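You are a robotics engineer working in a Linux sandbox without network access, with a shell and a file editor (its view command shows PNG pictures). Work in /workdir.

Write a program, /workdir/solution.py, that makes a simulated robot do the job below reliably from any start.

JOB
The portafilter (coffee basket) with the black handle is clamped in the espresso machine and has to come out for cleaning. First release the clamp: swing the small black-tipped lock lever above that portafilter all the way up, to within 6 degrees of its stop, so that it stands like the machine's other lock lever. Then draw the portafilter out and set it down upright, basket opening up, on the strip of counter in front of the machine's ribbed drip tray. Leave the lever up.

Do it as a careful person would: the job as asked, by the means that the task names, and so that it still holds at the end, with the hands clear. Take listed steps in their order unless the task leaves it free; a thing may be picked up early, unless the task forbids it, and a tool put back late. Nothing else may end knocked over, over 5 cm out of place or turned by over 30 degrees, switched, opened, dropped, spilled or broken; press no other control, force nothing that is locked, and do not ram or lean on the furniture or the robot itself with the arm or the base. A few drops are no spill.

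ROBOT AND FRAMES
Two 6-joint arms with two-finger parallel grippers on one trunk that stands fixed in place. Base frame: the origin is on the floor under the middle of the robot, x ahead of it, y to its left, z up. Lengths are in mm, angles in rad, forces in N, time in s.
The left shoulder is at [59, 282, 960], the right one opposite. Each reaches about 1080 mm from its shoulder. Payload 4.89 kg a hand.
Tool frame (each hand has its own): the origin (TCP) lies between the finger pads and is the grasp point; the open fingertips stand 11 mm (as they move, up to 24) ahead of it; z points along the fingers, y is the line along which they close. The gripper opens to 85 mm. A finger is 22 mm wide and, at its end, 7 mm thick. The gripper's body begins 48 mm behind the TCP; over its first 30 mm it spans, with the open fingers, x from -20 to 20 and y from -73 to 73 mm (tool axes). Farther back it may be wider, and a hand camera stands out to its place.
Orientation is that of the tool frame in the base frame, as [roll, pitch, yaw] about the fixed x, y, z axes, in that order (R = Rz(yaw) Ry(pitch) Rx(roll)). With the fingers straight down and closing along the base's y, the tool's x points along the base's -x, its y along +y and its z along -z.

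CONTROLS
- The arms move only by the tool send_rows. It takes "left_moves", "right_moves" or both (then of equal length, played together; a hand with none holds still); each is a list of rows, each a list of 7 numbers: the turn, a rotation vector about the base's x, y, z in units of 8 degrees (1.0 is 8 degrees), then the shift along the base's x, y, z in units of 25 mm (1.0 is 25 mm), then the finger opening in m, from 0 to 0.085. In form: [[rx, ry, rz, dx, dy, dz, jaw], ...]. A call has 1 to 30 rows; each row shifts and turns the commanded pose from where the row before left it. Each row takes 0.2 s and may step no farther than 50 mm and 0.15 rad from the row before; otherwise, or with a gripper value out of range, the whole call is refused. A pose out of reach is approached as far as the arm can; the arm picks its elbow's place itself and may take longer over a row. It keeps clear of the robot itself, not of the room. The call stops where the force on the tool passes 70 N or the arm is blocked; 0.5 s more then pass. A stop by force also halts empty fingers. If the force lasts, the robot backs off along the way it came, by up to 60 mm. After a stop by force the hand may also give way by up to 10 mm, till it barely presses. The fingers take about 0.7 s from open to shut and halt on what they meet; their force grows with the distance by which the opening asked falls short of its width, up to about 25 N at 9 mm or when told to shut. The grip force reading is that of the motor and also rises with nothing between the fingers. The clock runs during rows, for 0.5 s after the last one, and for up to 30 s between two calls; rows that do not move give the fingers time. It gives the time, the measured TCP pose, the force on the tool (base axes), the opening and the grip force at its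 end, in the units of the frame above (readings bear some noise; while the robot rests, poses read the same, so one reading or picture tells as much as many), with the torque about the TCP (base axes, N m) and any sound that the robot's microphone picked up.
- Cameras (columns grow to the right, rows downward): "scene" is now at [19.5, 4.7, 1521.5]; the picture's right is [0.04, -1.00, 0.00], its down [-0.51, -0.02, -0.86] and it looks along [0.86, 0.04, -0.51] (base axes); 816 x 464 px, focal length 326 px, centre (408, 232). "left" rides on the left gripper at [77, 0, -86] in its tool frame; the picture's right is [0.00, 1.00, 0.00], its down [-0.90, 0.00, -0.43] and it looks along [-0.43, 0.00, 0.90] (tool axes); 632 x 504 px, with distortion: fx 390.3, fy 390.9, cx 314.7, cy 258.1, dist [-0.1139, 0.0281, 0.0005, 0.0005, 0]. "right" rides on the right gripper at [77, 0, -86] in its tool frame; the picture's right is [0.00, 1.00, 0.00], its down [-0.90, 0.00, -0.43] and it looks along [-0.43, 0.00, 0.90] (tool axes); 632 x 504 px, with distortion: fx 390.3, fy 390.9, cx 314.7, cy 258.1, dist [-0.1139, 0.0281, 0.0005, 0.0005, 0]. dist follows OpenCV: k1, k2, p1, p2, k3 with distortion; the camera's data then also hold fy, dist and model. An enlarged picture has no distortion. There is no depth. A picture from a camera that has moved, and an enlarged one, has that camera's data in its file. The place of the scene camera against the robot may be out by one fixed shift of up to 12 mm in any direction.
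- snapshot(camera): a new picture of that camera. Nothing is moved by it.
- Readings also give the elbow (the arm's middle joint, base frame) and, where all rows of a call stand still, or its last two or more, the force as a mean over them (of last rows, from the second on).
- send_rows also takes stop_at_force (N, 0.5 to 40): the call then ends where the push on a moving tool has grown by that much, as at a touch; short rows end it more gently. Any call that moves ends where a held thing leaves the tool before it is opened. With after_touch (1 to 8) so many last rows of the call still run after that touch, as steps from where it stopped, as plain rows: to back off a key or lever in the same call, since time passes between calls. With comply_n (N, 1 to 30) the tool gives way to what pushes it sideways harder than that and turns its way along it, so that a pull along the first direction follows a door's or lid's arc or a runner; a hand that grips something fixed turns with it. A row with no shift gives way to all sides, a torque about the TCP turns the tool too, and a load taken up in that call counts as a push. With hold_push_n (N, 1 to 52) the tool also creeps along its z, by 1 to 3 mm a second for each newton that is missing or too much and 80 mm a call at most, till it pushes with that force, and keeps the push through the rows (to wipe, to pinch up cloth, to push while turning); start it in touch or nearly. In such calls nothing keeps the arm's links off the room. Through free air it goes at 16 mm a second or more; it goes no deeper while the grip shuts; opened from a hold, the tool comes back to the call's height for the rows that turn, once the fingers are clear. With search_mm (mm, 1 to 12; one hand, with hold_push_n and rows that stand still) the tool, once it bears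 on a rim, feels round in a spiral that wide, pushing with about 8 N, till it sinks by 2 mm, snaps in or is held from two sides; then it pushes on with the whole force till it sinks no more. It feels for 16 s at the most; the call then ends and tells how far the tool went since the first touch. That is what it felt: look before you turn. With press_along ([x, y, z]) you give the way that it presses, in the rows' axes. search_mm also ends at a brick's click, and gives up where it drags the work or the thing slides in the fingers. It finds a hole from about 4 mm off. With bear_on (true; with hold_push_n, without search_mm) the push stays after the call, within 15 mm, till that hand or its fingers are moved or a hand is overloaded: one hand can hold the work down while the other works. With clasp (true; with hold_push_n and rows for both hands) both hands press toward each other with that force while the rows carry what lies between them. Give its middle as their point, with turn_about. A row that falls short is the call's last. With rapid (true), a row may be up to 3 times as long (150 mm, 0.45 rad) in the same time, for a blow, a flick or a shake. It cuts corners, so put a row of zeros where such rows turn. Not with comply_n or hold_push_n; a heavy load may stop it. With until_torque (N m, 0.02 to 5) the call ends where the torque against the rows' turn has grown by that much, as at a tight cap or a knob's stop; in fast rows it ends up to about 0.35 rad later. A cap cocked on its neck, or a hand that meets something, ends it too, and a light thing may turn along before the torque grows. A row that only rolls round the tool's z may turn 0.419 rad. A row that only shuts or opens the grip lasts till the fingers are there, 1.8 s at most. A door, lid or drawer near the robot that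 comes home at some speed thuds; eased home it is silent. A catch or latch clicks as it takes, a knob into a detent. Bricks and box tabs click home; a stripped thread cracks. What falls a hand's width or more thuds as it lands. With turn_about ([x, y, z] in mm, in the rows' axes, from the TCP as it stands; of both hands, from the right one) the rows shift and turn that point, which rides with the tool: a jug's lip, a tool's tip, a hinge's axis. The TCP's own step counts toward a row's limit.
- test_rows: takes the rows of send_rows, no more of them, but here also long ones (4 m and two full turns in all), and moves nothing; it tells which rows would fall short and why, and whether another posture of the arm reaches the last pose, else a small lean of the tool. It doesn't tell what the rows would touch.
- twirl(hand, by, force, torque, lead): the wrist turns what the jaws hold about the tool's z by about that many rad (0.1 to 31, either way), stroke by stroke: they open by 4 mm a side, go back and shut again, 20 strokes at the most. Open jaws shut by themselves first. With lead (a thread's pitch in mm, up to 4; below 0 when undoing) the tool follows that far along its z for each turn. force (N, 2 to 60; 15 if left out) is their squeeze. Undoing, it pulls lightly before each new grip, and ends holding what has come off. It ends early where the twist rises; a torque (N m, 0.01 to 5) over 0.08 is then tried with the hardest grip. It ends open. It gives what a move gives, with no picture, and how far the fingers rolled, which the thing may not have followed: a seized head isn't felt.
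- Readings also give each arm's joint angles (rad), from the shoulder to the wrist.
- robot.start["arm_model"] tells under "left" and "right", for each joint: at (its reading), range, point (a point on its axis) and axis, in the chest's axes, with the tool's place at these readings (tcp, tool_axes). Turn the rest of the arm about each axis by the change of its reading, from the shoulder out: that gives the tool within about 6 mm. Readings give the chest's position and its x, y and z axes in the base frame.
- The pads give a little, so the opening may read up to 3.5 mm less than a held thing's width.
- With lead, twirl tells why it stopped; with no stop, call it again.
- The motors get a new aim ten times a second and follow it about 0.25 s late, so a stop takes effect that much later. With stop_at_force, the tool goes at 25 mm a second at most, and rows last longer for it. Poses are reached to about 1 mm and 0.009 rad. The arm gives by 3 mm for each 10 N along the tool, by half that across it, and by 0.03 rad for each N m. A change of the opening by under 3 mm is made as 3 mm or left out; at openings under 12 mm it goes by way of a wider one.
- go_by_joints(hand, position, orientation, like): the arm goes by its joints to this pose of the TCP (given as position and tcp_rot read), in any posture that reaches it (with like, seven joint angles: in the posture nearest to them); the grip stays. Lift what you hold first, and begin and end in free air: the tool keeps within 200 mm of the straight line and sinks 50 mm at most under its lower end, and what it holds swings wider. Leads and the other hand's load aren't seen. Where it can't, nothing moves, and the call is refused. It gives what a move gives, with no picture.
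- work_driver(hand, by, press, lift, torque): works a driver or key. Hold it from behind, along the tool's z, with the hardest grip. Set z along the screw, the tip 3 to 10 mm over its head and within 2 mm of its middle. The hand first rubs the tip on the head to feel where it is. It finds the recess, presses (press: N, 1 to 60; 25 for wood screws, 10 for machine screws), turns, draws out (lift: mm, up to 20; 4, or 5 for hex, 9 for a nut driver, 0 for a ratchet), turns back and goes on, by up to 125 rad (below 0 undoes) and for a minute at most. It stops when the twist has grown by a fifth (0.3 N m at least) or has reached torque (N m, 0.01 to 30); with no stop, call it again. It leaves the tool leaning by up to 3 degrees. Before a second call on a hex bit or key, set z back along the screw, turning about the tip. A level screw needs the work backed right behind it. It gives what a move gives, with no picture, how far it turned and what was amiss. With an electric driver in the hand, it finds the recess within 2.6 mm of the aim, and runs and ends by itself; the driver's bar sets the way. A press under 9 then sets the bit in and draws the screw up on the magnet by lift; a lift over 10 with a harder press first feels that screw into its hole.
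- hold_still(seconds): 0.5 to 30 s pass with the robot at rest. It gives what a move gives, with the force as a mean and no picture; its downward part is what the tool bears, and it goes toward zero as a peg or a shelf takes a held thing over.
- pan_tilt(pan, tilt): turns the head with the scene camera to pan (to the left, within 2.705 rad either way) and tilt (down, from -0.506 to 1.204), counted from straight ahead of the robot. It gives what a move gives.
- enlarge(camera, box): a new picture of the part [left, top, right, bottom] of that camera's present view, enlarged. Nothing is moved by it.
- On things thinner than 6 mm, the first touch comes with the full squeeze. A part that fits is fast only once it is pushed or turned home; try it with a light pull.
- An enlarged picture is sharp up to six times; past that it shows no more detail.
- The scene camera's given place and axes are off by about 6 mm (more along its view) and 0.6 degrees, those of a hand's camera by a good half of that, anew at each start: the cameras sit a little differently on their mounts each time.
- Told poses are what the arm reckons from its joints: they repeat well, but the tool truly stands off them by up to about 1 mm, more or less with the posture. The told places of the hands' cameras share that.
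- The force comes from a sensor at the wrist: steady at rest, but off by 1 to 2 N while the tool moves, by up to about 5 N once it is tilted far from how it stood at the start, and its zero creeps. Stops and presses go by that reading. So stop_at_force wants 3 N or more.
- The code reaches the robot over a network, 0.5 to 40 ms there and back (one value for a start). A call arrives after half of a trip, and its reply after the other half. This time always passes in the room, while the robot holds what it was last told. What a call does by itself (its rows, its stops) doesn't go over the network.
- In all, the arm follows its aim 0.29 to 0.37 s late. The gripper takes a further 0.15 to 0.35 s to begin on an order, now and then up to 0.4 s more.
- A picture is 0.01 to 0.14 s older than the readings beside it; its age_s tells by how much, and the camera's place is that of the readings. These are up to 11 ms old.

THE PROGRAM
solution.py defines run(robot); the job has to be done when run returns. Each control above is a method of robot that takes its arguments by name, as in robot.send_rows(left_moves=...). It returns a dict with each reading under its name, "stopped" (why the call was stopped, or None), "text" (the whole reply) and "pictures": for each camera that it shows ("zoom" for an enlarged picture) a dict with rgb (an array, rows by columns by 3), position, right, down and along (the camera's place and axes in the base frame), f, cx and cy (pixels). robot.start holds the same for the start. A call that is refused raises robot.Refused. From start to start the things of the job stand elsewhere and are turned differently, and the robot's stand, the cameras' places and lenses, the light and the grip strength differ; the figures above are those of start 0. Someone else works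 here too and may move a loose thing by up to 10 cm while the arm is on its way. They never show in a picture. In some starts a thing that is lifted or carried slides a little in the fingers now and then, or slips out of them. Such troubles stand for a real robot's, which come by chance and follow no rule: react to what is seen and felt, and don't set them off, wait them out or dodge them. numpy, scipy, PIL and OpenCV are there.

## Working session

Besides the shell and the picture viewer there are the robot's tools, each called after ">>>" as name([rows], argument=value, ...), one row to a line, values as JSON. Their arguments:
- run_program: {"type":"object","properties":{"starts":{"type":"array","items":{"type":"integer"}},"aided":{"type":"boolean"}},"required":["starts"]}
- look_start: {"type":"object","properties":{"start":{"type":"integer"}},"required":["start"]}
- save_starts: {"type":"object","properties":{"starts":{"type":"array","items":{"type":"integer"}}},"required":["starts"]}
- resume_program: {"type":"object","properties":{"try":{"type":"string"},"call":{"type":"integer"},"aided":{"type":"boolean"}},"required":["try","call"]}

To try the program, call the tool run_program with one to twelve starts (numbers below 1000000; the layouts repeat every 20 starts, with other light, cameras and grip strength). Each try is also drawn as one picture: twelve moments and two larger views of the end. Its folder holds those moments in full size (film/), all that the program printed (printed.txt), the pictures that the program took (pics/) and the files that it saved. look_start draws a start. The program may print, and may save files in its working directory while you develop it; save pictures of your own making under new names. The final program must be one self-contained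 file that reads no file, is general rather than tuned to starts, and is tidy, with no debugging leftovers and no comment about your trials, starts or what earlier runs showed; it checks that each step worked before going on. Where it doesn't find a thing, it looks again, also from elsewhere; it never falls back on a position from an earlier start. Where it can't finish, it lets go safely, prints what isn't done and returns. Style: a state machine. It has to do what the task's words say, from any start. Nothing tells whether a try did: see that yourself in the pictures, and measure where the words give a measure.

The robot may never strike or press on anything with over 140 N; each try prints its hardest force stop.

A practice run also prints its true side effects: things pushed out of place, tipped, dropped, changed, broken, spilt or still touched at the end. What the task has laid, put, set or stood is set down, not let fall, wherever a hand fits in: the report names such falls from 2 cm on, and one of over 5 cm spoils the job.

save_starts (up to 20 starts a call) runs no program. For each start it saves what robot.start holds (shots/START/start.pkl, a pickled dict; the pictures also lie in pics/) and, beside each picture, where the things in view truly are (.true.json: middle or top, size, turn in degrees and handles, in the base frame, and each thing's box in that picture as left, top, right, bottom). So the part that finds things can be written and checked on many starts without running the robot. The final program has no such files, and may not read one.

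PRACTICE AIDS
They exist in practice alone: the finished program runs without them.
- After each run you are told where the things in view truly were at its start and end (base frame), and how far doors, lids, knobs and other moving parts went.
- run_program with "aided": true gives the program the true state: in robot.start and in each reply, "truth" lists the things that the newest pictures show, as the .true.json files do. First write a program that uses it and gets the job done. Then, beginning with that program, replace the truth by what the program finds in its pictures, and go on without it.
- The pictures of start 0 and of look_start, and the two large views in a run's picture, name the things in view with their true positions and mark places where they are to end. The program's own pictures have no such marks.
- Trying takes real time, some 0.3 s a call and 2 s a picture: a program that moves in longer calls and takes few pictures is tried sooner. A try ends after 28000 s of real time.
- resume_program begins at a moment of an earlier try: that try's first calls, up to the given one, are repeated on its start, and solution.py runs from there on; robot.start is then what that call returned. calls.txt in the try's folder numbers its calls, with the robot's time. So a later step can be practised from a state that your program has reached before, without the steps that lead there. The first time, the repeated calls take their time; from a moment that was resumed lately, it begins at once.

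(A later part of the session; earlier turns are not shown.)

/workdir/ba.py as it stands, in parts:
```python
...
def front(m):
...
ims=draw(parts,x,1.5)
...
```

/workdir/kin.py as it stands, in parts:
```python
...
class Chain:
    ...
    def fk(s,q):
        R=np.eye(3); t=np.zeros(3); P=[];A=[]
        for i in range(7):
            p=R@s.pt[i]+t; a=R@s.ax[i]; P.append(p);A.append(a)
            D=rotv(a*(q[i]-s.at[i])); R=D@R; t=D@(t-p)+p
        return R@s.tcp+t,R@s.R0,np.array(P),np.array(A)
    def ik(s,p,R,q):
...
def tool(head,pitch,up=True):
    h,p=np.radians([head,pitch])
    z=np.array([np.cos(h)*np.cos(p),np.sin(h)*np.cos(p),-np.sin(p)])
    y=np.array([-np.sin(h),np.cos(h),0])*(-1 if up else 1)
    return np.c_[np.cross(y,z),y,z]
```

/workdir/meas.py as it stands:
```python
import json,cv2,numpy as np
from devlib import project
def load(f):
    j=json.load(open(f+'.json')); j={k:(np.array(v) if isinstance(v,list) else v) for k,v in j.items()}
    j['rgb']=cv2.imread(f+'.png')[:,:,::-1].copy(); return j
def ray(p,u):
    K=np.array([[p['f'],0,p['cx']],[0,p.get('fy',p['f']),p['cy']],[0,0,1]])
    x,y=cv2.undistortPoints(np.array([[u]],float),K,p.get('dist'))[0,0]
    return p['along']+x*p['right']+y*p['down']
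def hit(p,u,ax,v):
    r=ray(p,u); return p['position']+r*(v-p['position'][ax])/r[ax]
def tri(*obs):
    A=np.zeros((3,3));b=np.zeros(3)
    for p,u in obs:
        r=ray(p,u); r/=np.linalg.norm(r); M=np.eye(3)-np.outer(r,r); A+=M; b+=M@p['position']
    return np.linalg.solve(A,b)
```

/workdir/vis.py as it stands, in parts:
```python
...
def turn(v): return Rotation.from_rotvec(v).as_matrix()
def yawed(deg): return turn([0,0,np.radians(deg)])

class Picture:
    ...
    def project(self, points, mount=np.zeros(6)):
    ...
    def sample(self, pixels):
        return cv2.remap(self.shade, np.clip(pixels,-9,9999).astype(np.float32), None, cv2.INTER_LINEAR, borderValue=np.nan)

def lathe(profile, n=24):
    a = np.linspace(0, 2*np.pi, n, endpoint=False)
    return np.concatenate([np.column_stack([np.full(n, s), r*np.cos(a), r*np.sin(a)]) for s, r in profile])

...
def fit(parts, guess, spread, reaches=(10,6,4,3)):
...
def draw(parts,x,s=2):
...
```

View /workdir/v/a.png

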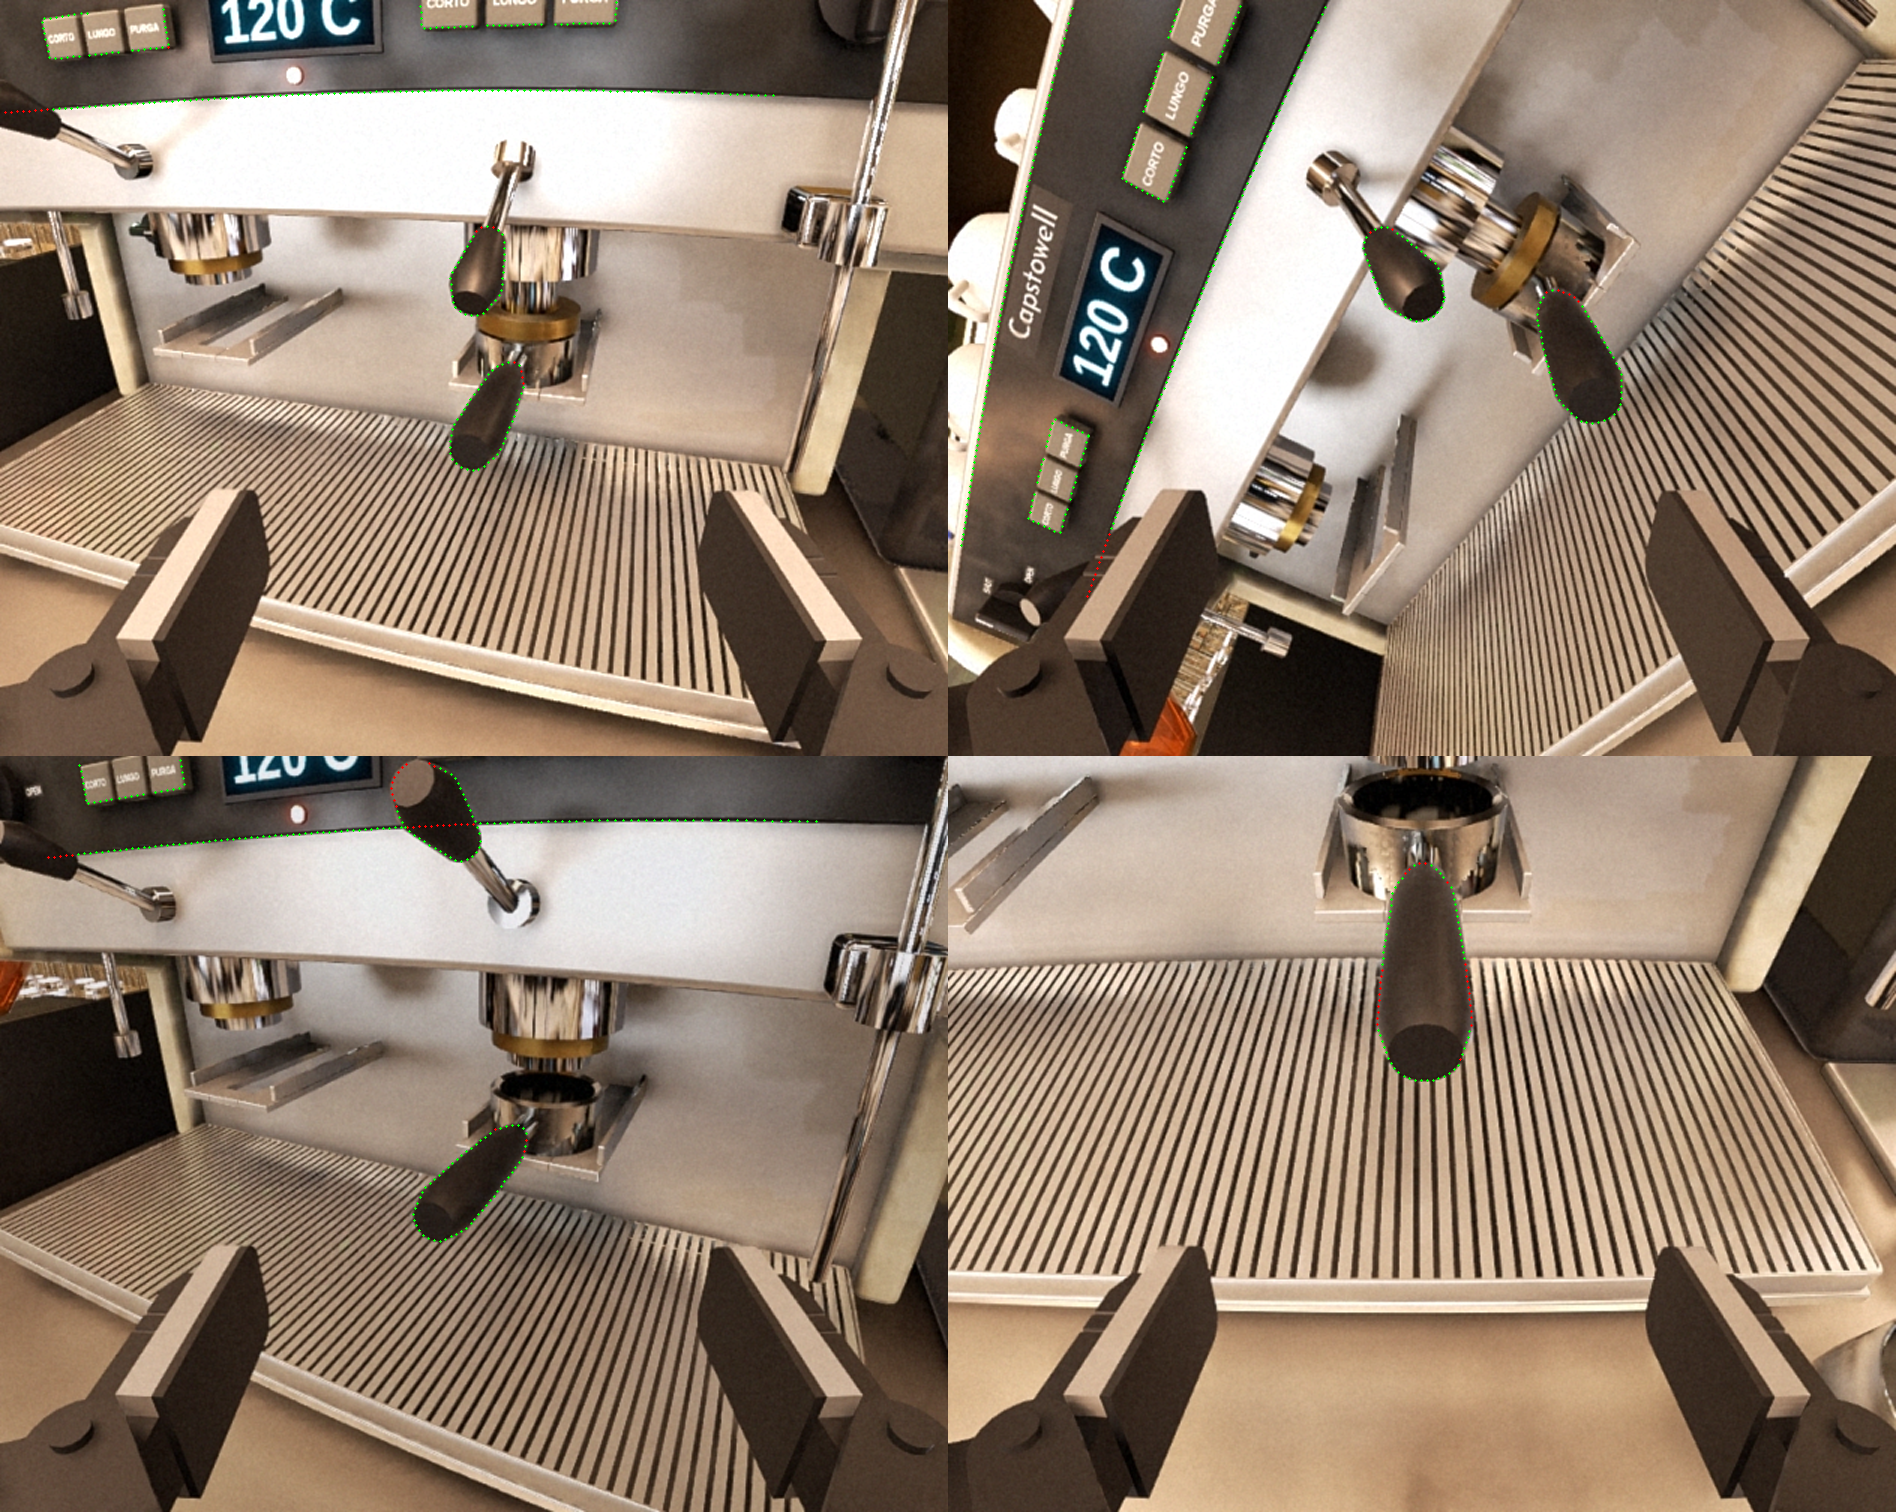

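```bash
cd /workdir && cat > t3.py <<'E'
src=open('ba.py').read().split("g=np.r_[m0")[0]; exec(src)
X=np.load('ba.npy'); m=X[:N]
V,E=front(m[:9]); K=lathe([(-m[11],m[12]),(-m[13],m[14]),(-m[15],m[16])])
H=lathe([(m[20],m[21]),(m[22],m[23]),(-43,m[24]),(-3,m[25]),(m[26],m[27])])+[0,-125,m[19]]
rng=np.random.default_rng(0)
for sel in (['v1'],['v1','v2','v3'],['v1','v2','v3','v4'],['v1','v2','v3','up','pre'],['v1','v2','v3','v4','up','pre']):
  print(sel)
  for i,(O,pics) in enumerate(runs):
    def parts(x):
        out=[]; R=yawed(x[3]); mt=x[4:10]
        for tag,p in pics:
            if tag not in sel: continue
            a=m[10] if tag in('up','pre') else x[10]
            if tag not in ('pre','v5','v4'): out.append((p,p.project(V@R.T+x[:3],mt),E))
            if tag not in ('pre','v5'): out.append((p,p.project((K@turn([0,np.radians(a),0]).T+[0,-125,0])@R.T+x[:3],mt),None))
            out.append((p,p.project(H@R.T+x[:3],mt),None))
        return out
    x,s=fit(parts,np.r_[O+rng.normal(size=3)*2,0,np.zeros(6),-31],[20,20,20,2,3,3,7,.35,.35,.35,3],(16,12,8,5,4,3,3))
    print('  ',x[:3]-O,x[3:4],x[4:10]-X[N+6*i:N+6*i+6],x[10:],np.array(s).min())
    if i==1 and len(sel)==3: ims=draw(parts,x,1.5); cv2.imwrite('v/a.png',np.hstack(ims[1:]))
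E
python t3.py; cut -c1-150 runs/009_start30/log.txt
```

```text
['v1']
   [2.73 2.49 1.74] [0.42] [ 1.41 -2.62  4.83  0.25 -0.41 -0.29] [-31.26] 0.8666666666666667
   [4.74 2.64 0.27] [-0.4] [-2.91 -2.14  4.33  0.04 -0.02 -0.05] [-31.05] 0.918918918918919
   [ 9.61  2.18 -1.45] [-0.07] [ 0.02 -1.04 10.43  0.3   0.05 -0.05] [-31.21] 0.9090909090909091
   [-5.73 -4.28  2.65] [-0.05] [ 2.47 -0.45 -7.89 -0.22 -0.    0.06] [-30.87] 0.9148936170212766
   [ 0.54 -2.13 -2.96] [-0.17] [ 1.46  2.13  0.09 -0.17  0.08  0.06] [-30.88] 0.8913043478260869
   [ 3.14 -1.52 -0.77] [0.29] [ 4.68 -1.31  3.78 -0.04 -0.42 -0.15] [-30.95] 0.8666666666666667
['v1', 'v2', 'v3']
   [-0.79 -0.27 -0.55] [0.09] [ 1.01  0.2   0.23 -0.03 -0.14 -0.08] [-31.17] 0.75
   [ 2.18 -1.46  0.48] [-0.2] [ 1.41 -1.25  1.04 -0.01 -0.16 -0.13] [-31.16] 0.7
   [ 0.7  -0.09 -0.06] [-0.03] [ 0.14 -0.41  0.63 -0.04 -0.01 -0.03] [-31.12] 0.6666666666666666
   [-0.16  0.01  0.08] [0.05] [ 0.23 -0.04 -0.2  -0.03 -0.04 -0.02] [-31.21] 0.7380952380952381
   [-0.14  0.03  0.67] [0.03] [ 0.32 -0.31 -0.99 -0.01 -0.05 -0.05] [-31.18] 0.675
   [ 0.01 -0.51 -0.31] [0.04] [ 1.04  0.08  0.53  0.01 -0.14 -0.06] [-31.26] 0.7
['v1', 'v2', 'v3', 'v4']
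   [-0.45 -0.22 -0.56] [0.08] [ 0.96  0.13  0.54 -0.03 -0.13 -0.07] [-31.09] 0.75
   [ 0.76 -1.64  0.49] [-0.2] [ 1.42 -0.58 -0.26  0.   -0.16 -0.14] [-31.13] 0.675
   [ 0.39 -0.14 -0.07] [-0.02] [ 0.2  -0.33  0.39 -0.05 -0.02 -0.03] [-31.13] 0.6666666666666666
   [-0.09  0.02  0.08] [0.06] [ 0.27 -0.17 -0.14 -0.04 -0.04 -0.02] [-31.27] 0.7142857142857143
   [-1.03 -0.07  0.7 ] [0.03] [ 0.3   0.12 -1.86 -0.01 -0.05 -0.05] [-31.2] 0.675
   [-0.56 -0.57 -0.28] [0.04] [ 1.02  0.34 -0.05  0.01 -0.14 -0.06] [-31.3] 0.7
['v1', 'v2', 'v3', 'up', 'pre']
   [-0.24 -0.23 -0.51] [0.06] [ 0.76  0.19  0.65 -0.   -0.1  -0.06] [-31.18] 0.7111111111111111
   [ 1.82 -1.36  0.51] [-0.12] [ 1.78 -0.96  0.78 -0.   -0.22 -0.16] [-31.29] 0.7
   [-0.07 -0.1  -0.04] [0.03] [ 0.31  0.07  0.07  0.01 -0.04 -0.02] [-31.16] 0.6666666666666666
   [-0.14 -0.02  0.09] [0.01] [ 0.05  0.07 -0.22  0.01 -0.01 -0.  ] [-31.19] 0.686046511627907
   [-0.74 -0.13  0.68] [0.] [-0.1   0.05 -1.56  0.01  0.01 -0.  ] [-31.13] 0.675
   [-0.7  -0.53 -0.29] [0.09] [ 1.19  0.39 -0.09  0.   -0.16 -0.07] [-31.3] 0.7
['v1', 'v2', 'v3', 'v4', 'up', 'pre']
   [-0.34 -0.24 -0.53] [0.05] [ 0.74  0.31  0.58  0.01 -0.1  -0.06] [-31.11] 0.7111111111111111
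   [ 1.14 -1.46  0.49] [-0.13] [ 1.87 -0.59  0.21  0.01 -0.23 -0.16] [-31.22] 0.7
   [ 0.17 -0.08 -0.05] [0.03] [ 0.32 -0.09  0.3   0.   -0.04 -0.02] [-31.16] 0.6666666666666666
   [-0.12 -0.02  0.1 ] [0.02] [ 0.07 -0.01 -0.22  0.   -0.01 -0.  ] [-31.26] 0.6976744186046512
   [-1.01 -0.15  0.7 ] [-0.] [-0.12  0.26 -1.85  0.03  0.01 -0.  ] [-31.13] 0.7
   [-0.67 -0.52 -0.27] [0.1] [ 1.17  0.36 -0.1  -0.   -0.16 -0.07] [-31.34] 0.7111111111111111
 left t 2.9 p [299.4, 419.7, 1400.0] F [-0.5, -0.3, 0.5] M [0.04, -0.06, -0.01] w 85.1 g 0.0 stop None {} []
 right t 5.3 p [279.9, -369.8, 1330.5] F [-0.2, 1.0, 0.5] M [-0.14, -0.03, -0.02] w 85.1 g 0.0 stop None {} []
joints right t 11.5 p [382.9, -60.4, 1265.3] F [-2.7, 4.1, -1.1] M [-0.07, -0.13, -0.78] w 85.1 g 0.2 stop None {} []
   q [0.833, -0.267, 0.0, 1.85, 0.012, -2.143, 0.0]
 right t 14.0 p [422.2, -15.3, 1254.9] F [-2.5, 3.2, -1.4] M [-0.12, -0.2, -0.59] w 85.1 g 0.2 stop None {} []
 right t 18.3 p [422.7, -15.0, 1255.2] F [-2.7, 4.2, -1.1] M [-0.11, -0.14, -0.72] w 85.1 g 0.0 stop None {} []
 right t 21.1 p [422.2, -119.6, 1234.8] F [-1.0, 3.6, -2.0] M [0.04, -0.21, -0.57] w 85.1 g 0.0 stop None {} []
 right t 23.6 p [432.9, 66.7, 1235.2] F [-2.8, 4.0, -0.8] M [-0.23, -0.18, -0.5] w 85.1 g 0.1 stop None {'right hand out of reach, approached as far a
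 right t 26.1 p [551.1, -18.6, 1235.8] F [-3.1, 4.3, -2.2] M [-0.14, -0.32, -0.73] w 0.0 g 18.7 stop None {} []
LEVER2 right t 31.3 p [545.8, -18.3, 1321.8] F [-1.7, 4.4, -4.1] M [-0.11, -0.2, -0.66] w 0.0 g 18.7 stop stopped in row 23 (right hand): the force on
 right t 33.4 p [475.3, -18.7, 1296.9] F [-2.3, 3.8, -1.4] M [-0.1, -0.2, -0.65] w 0.0 g 18.6 stop None {} []
 right t 34.9 p [422.5, -90.1, 1255.5] F [-1.9, 4.2, -2.0] M [0.03, -0.23, -0.76] w 85.1 g 0.0 stop None {} []
 right t 36.7 p [461.0, -15.6, 1194.6] F [-1.2, 2.9, -0.9] M [-0.26, -0.21, -0.5] w 85.1 g 0.0 stop None {} []
```

View /workdir/v/a.png

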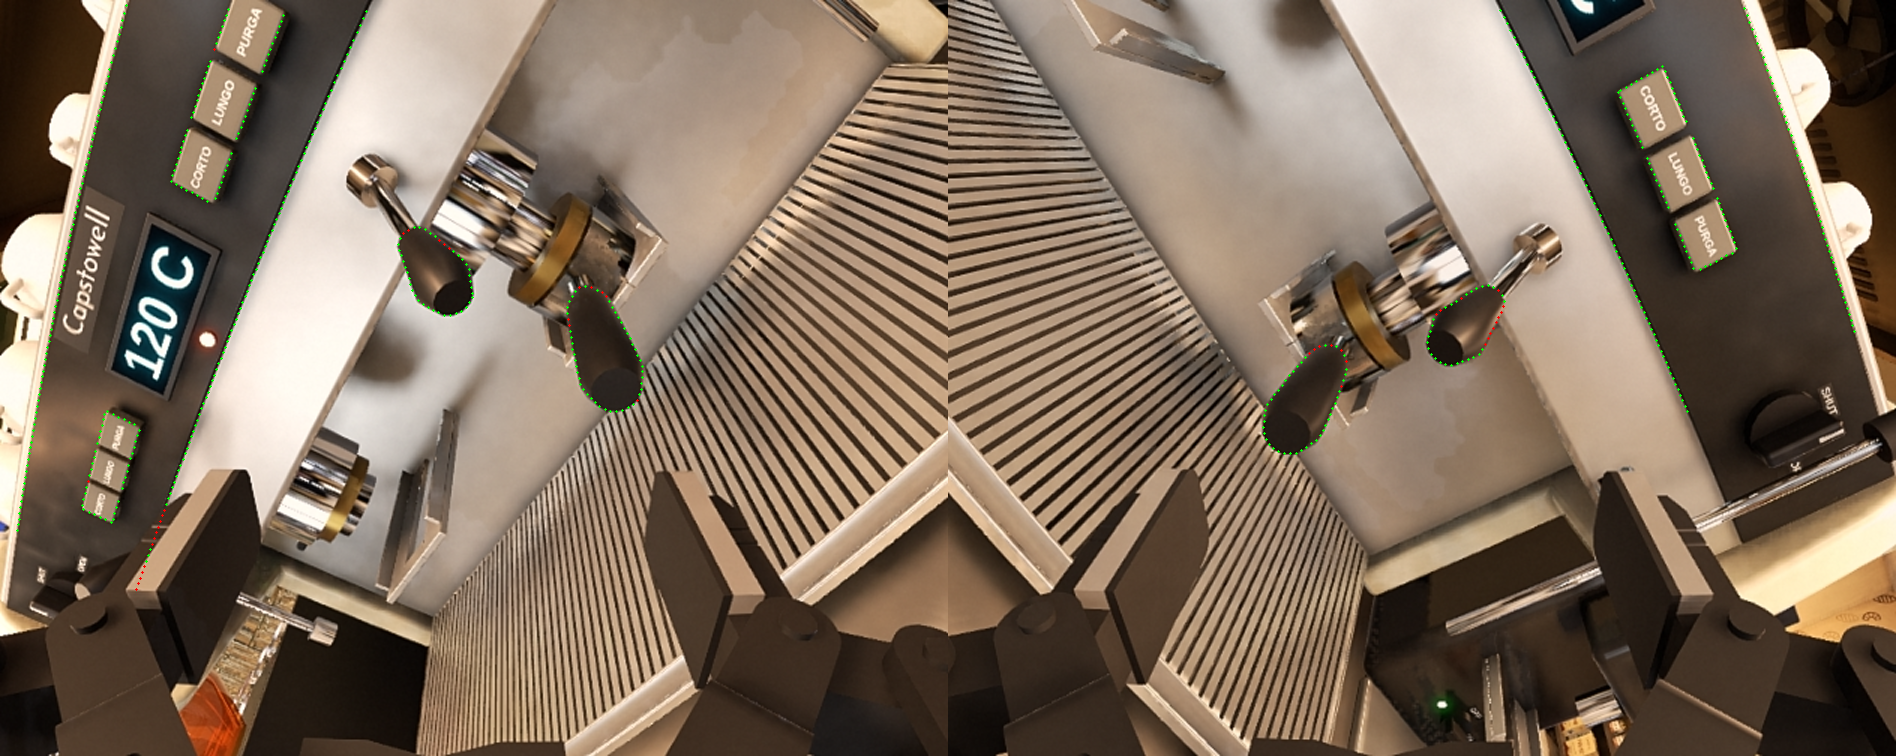

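```bash
cd /workdir && cat > t4.py <<'E'
import pickle,glob,json,time
from vis import *
import meas
np.set_printoptions(precision=2,suppress=True,linewidth=200)
CELL=4
def template(half):
    y,z=np.meshgrid(np.arange(-half,half+1,CELL),np.arange(-28,145,CELL))
    t=np.ones(y.shape,np.float32)
    t[(abs(y)<345)&(z>35.7)&(z<135.2)]=0
    t[(abs(abs(y)-125)<47.3)&(abs(z-76)<12.4)]=.6
    t[(abs(y)<52)&(abs(z-76)<18)]=-.4
    t[(abs(y)<42)&(abs(z-76)<11.4)]=.4
    return cv2.GaussianBlur(t,(0,0),1)
def search(pic,origin,yaw,depths,yaws,reach,half):
    T=template(half); best=(-1,)
    y,z=np.meshgrid(np.arange(-half-reach[0],half+reach[0]+1,CELL),np.arange(-28-reach[1],145+reach[1],CELL))
    for a in yaws:
        R=yawed(yaw+a)
        for d in depths:
            P=np.stack([0*y+d+5,y,z],-1)@R.T+origin
            im=pic.sample(pic.project(P)); im[~np.isfinite(im)]=pic.shade.mean()
            s=cv2.matchTemplate(cv2.GaussianBlur(im,(0,0),1),T,cv2.TM_CCOEFF_NORMED)
            _,v,_,(i,j)=cv2.minMaxLoc(s)
            if v>best[0]: best=(v,origin+R@[d,i*CELL-reach[0],j*CELL-reach[1]],yaw+a)
    return best
Os={}
for k in range(20):
    t=json.load(open(f'shots/{k}/pics/000_scene.true.json'))['things']
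    n=next(x for x in t if 'lock lever' in x['name']); Os[k]=np.array(n['pivot'])+[0,125 if 'right' in n['name'] else -125,0]
items=[(f'shots/{k}/pics/000_scene',k) for k in range(0,20,2)]+[(f[:-4],int(f.split('start')[1].split('/')[0])%20) for f in sorted(glob.glob('runs/009*/pics/005_scene.png'))]
for f,k in items:
    t=time.time(); b=search(Picture(meas.load(f)),np.array([0,0,1300.]),0,range(450,1001,20),range(-24,25,8),(400,200),368)
    print(f,round(b[0],2),b[1]-Os[k],b[2],round(time.time()-t,1))
E
python t4.py
cat > t5.py <<'E'
from clear import *
np.set_printoptions(precision=2,suppress=True,linewidth=200)
s=pickle.load(open('shots/4/start.pkl','rb'))
for h,sg in (('right',-1),('left',1)):
    c=Chain(s['arm_model'][h]); print(c.range.T)
    q0=c.ik(np.array([280,sg*380,1340.]),np.diag([-1,1,-1.]),s[h+'_joint angles']); print(h,q0)
    for p,hd in (([383,sg*160,1265],15),([383,sg*60,1265],15),([370,sg*300,1300],0),([380,sg*330,1300],0),([413,sg*100,1345],25),([413,0,1345],25)):
        q1=c.ik(np.array(p,float),tool(-sg*hd,5),[-sg*.5,-.3,0,1.5,-.8,-1.57,0])
        P=[]
        for t in np.linspace(0,1,30):
            pp,R,*_=c.fk(q0+(q1-q0)*t); P.append(pp+24*R[:,2])
        print(p,q1,np.min(P,0),np.max(P,0))
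E
python t5.py
```

```text
shots/0/pics/000_scene 0.86 [ 37. -14.  -7.] 0 0.9
shots/2/pics/000_scene 0.86 [ 7. -6. -7.] 0 0.8
shots/4/pics/000_scene 0.82 [-3. -6.  9.] 0 0.9
shots/6/pics/000_scene 0.83 [-33.  -6.  21.] 0 0.9
shots/8/pics/000_scene 0.85 [-3. 12.  1.] 0 0.9
shots/10/pics/000_scene 0.83 [-13.  -6.   9.] 0 0.9
shots/12/pics/000_scene 0.88 [-23.  -4.   9.] 0 0.9
shots/14/pics/000_scene 0.88 [-13.   6.   5.] 0 0.9
shots/16/pics/000_scene 0.9 [-13.   0.  13.] 0 0.9
shots/18/pics/000_scene 0.86 [  7.  -2. -11.] 0 0.9
runs/009_start26/pics/005_scene 0.93 [-13.  -2.   5.] 0 0.9
runs/009_start30/pics/005_scene 0.88 [-13. -14.   9.] 0 0.9
runs/009_start31/pics/005_scene 0.89 [ 7. -6.  1.] 0 0.9
runs/009_start35/pics/005_scene 0.89 [-13. -10.   1.] 0 0.9
runs/009_start40/pics/005_scene 0.9 [-3. -6.  9.] 0 0.9
runs/009_start47/pics/005_scene 0.92 [-23.  -8.   5.] 0 0.9
[[-2.97 -1.66  0.    0.03 -1.15 -2.97 -3.05]
 [ 2.97  1.95  0.    2.86  4.76  2.97  3.05]]
right [-0.46 -0.54  0.    1.39  0.86  1.57 -0.46]
[383, -160, 1265] [ 0.48 -0.51  0.    1.94 -0.23 -1.79  0.02] [ 263.13 -380.   1262.9 ] [ 412.19  -15.85 1448.46]
[383, -60, 1265] [ 0.83 -0.24  0.    1.78 -0.14 -2.14  0.06] [ 276.51 -380.   1262.91] [ 422.42   38.23 1479.52]
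[370, -300, 1300] [-0.27 -0.82  0.    1.94 -0.54 -1.3  -0.02] [ 258.73 -380.   1297.91] [ 406.58  -85.61 1430.14]Traceback (most recent call last):
  File "/workdir/t5.py", line 11, in <module>
    pp,R,*_=c.fk(q0+(q1-q0)*t); P.append(pp+24*R[:,2])
                     ~~^~~
TypeError: unsupported operand type(s) for -: 'NoneType' and 'float'
```

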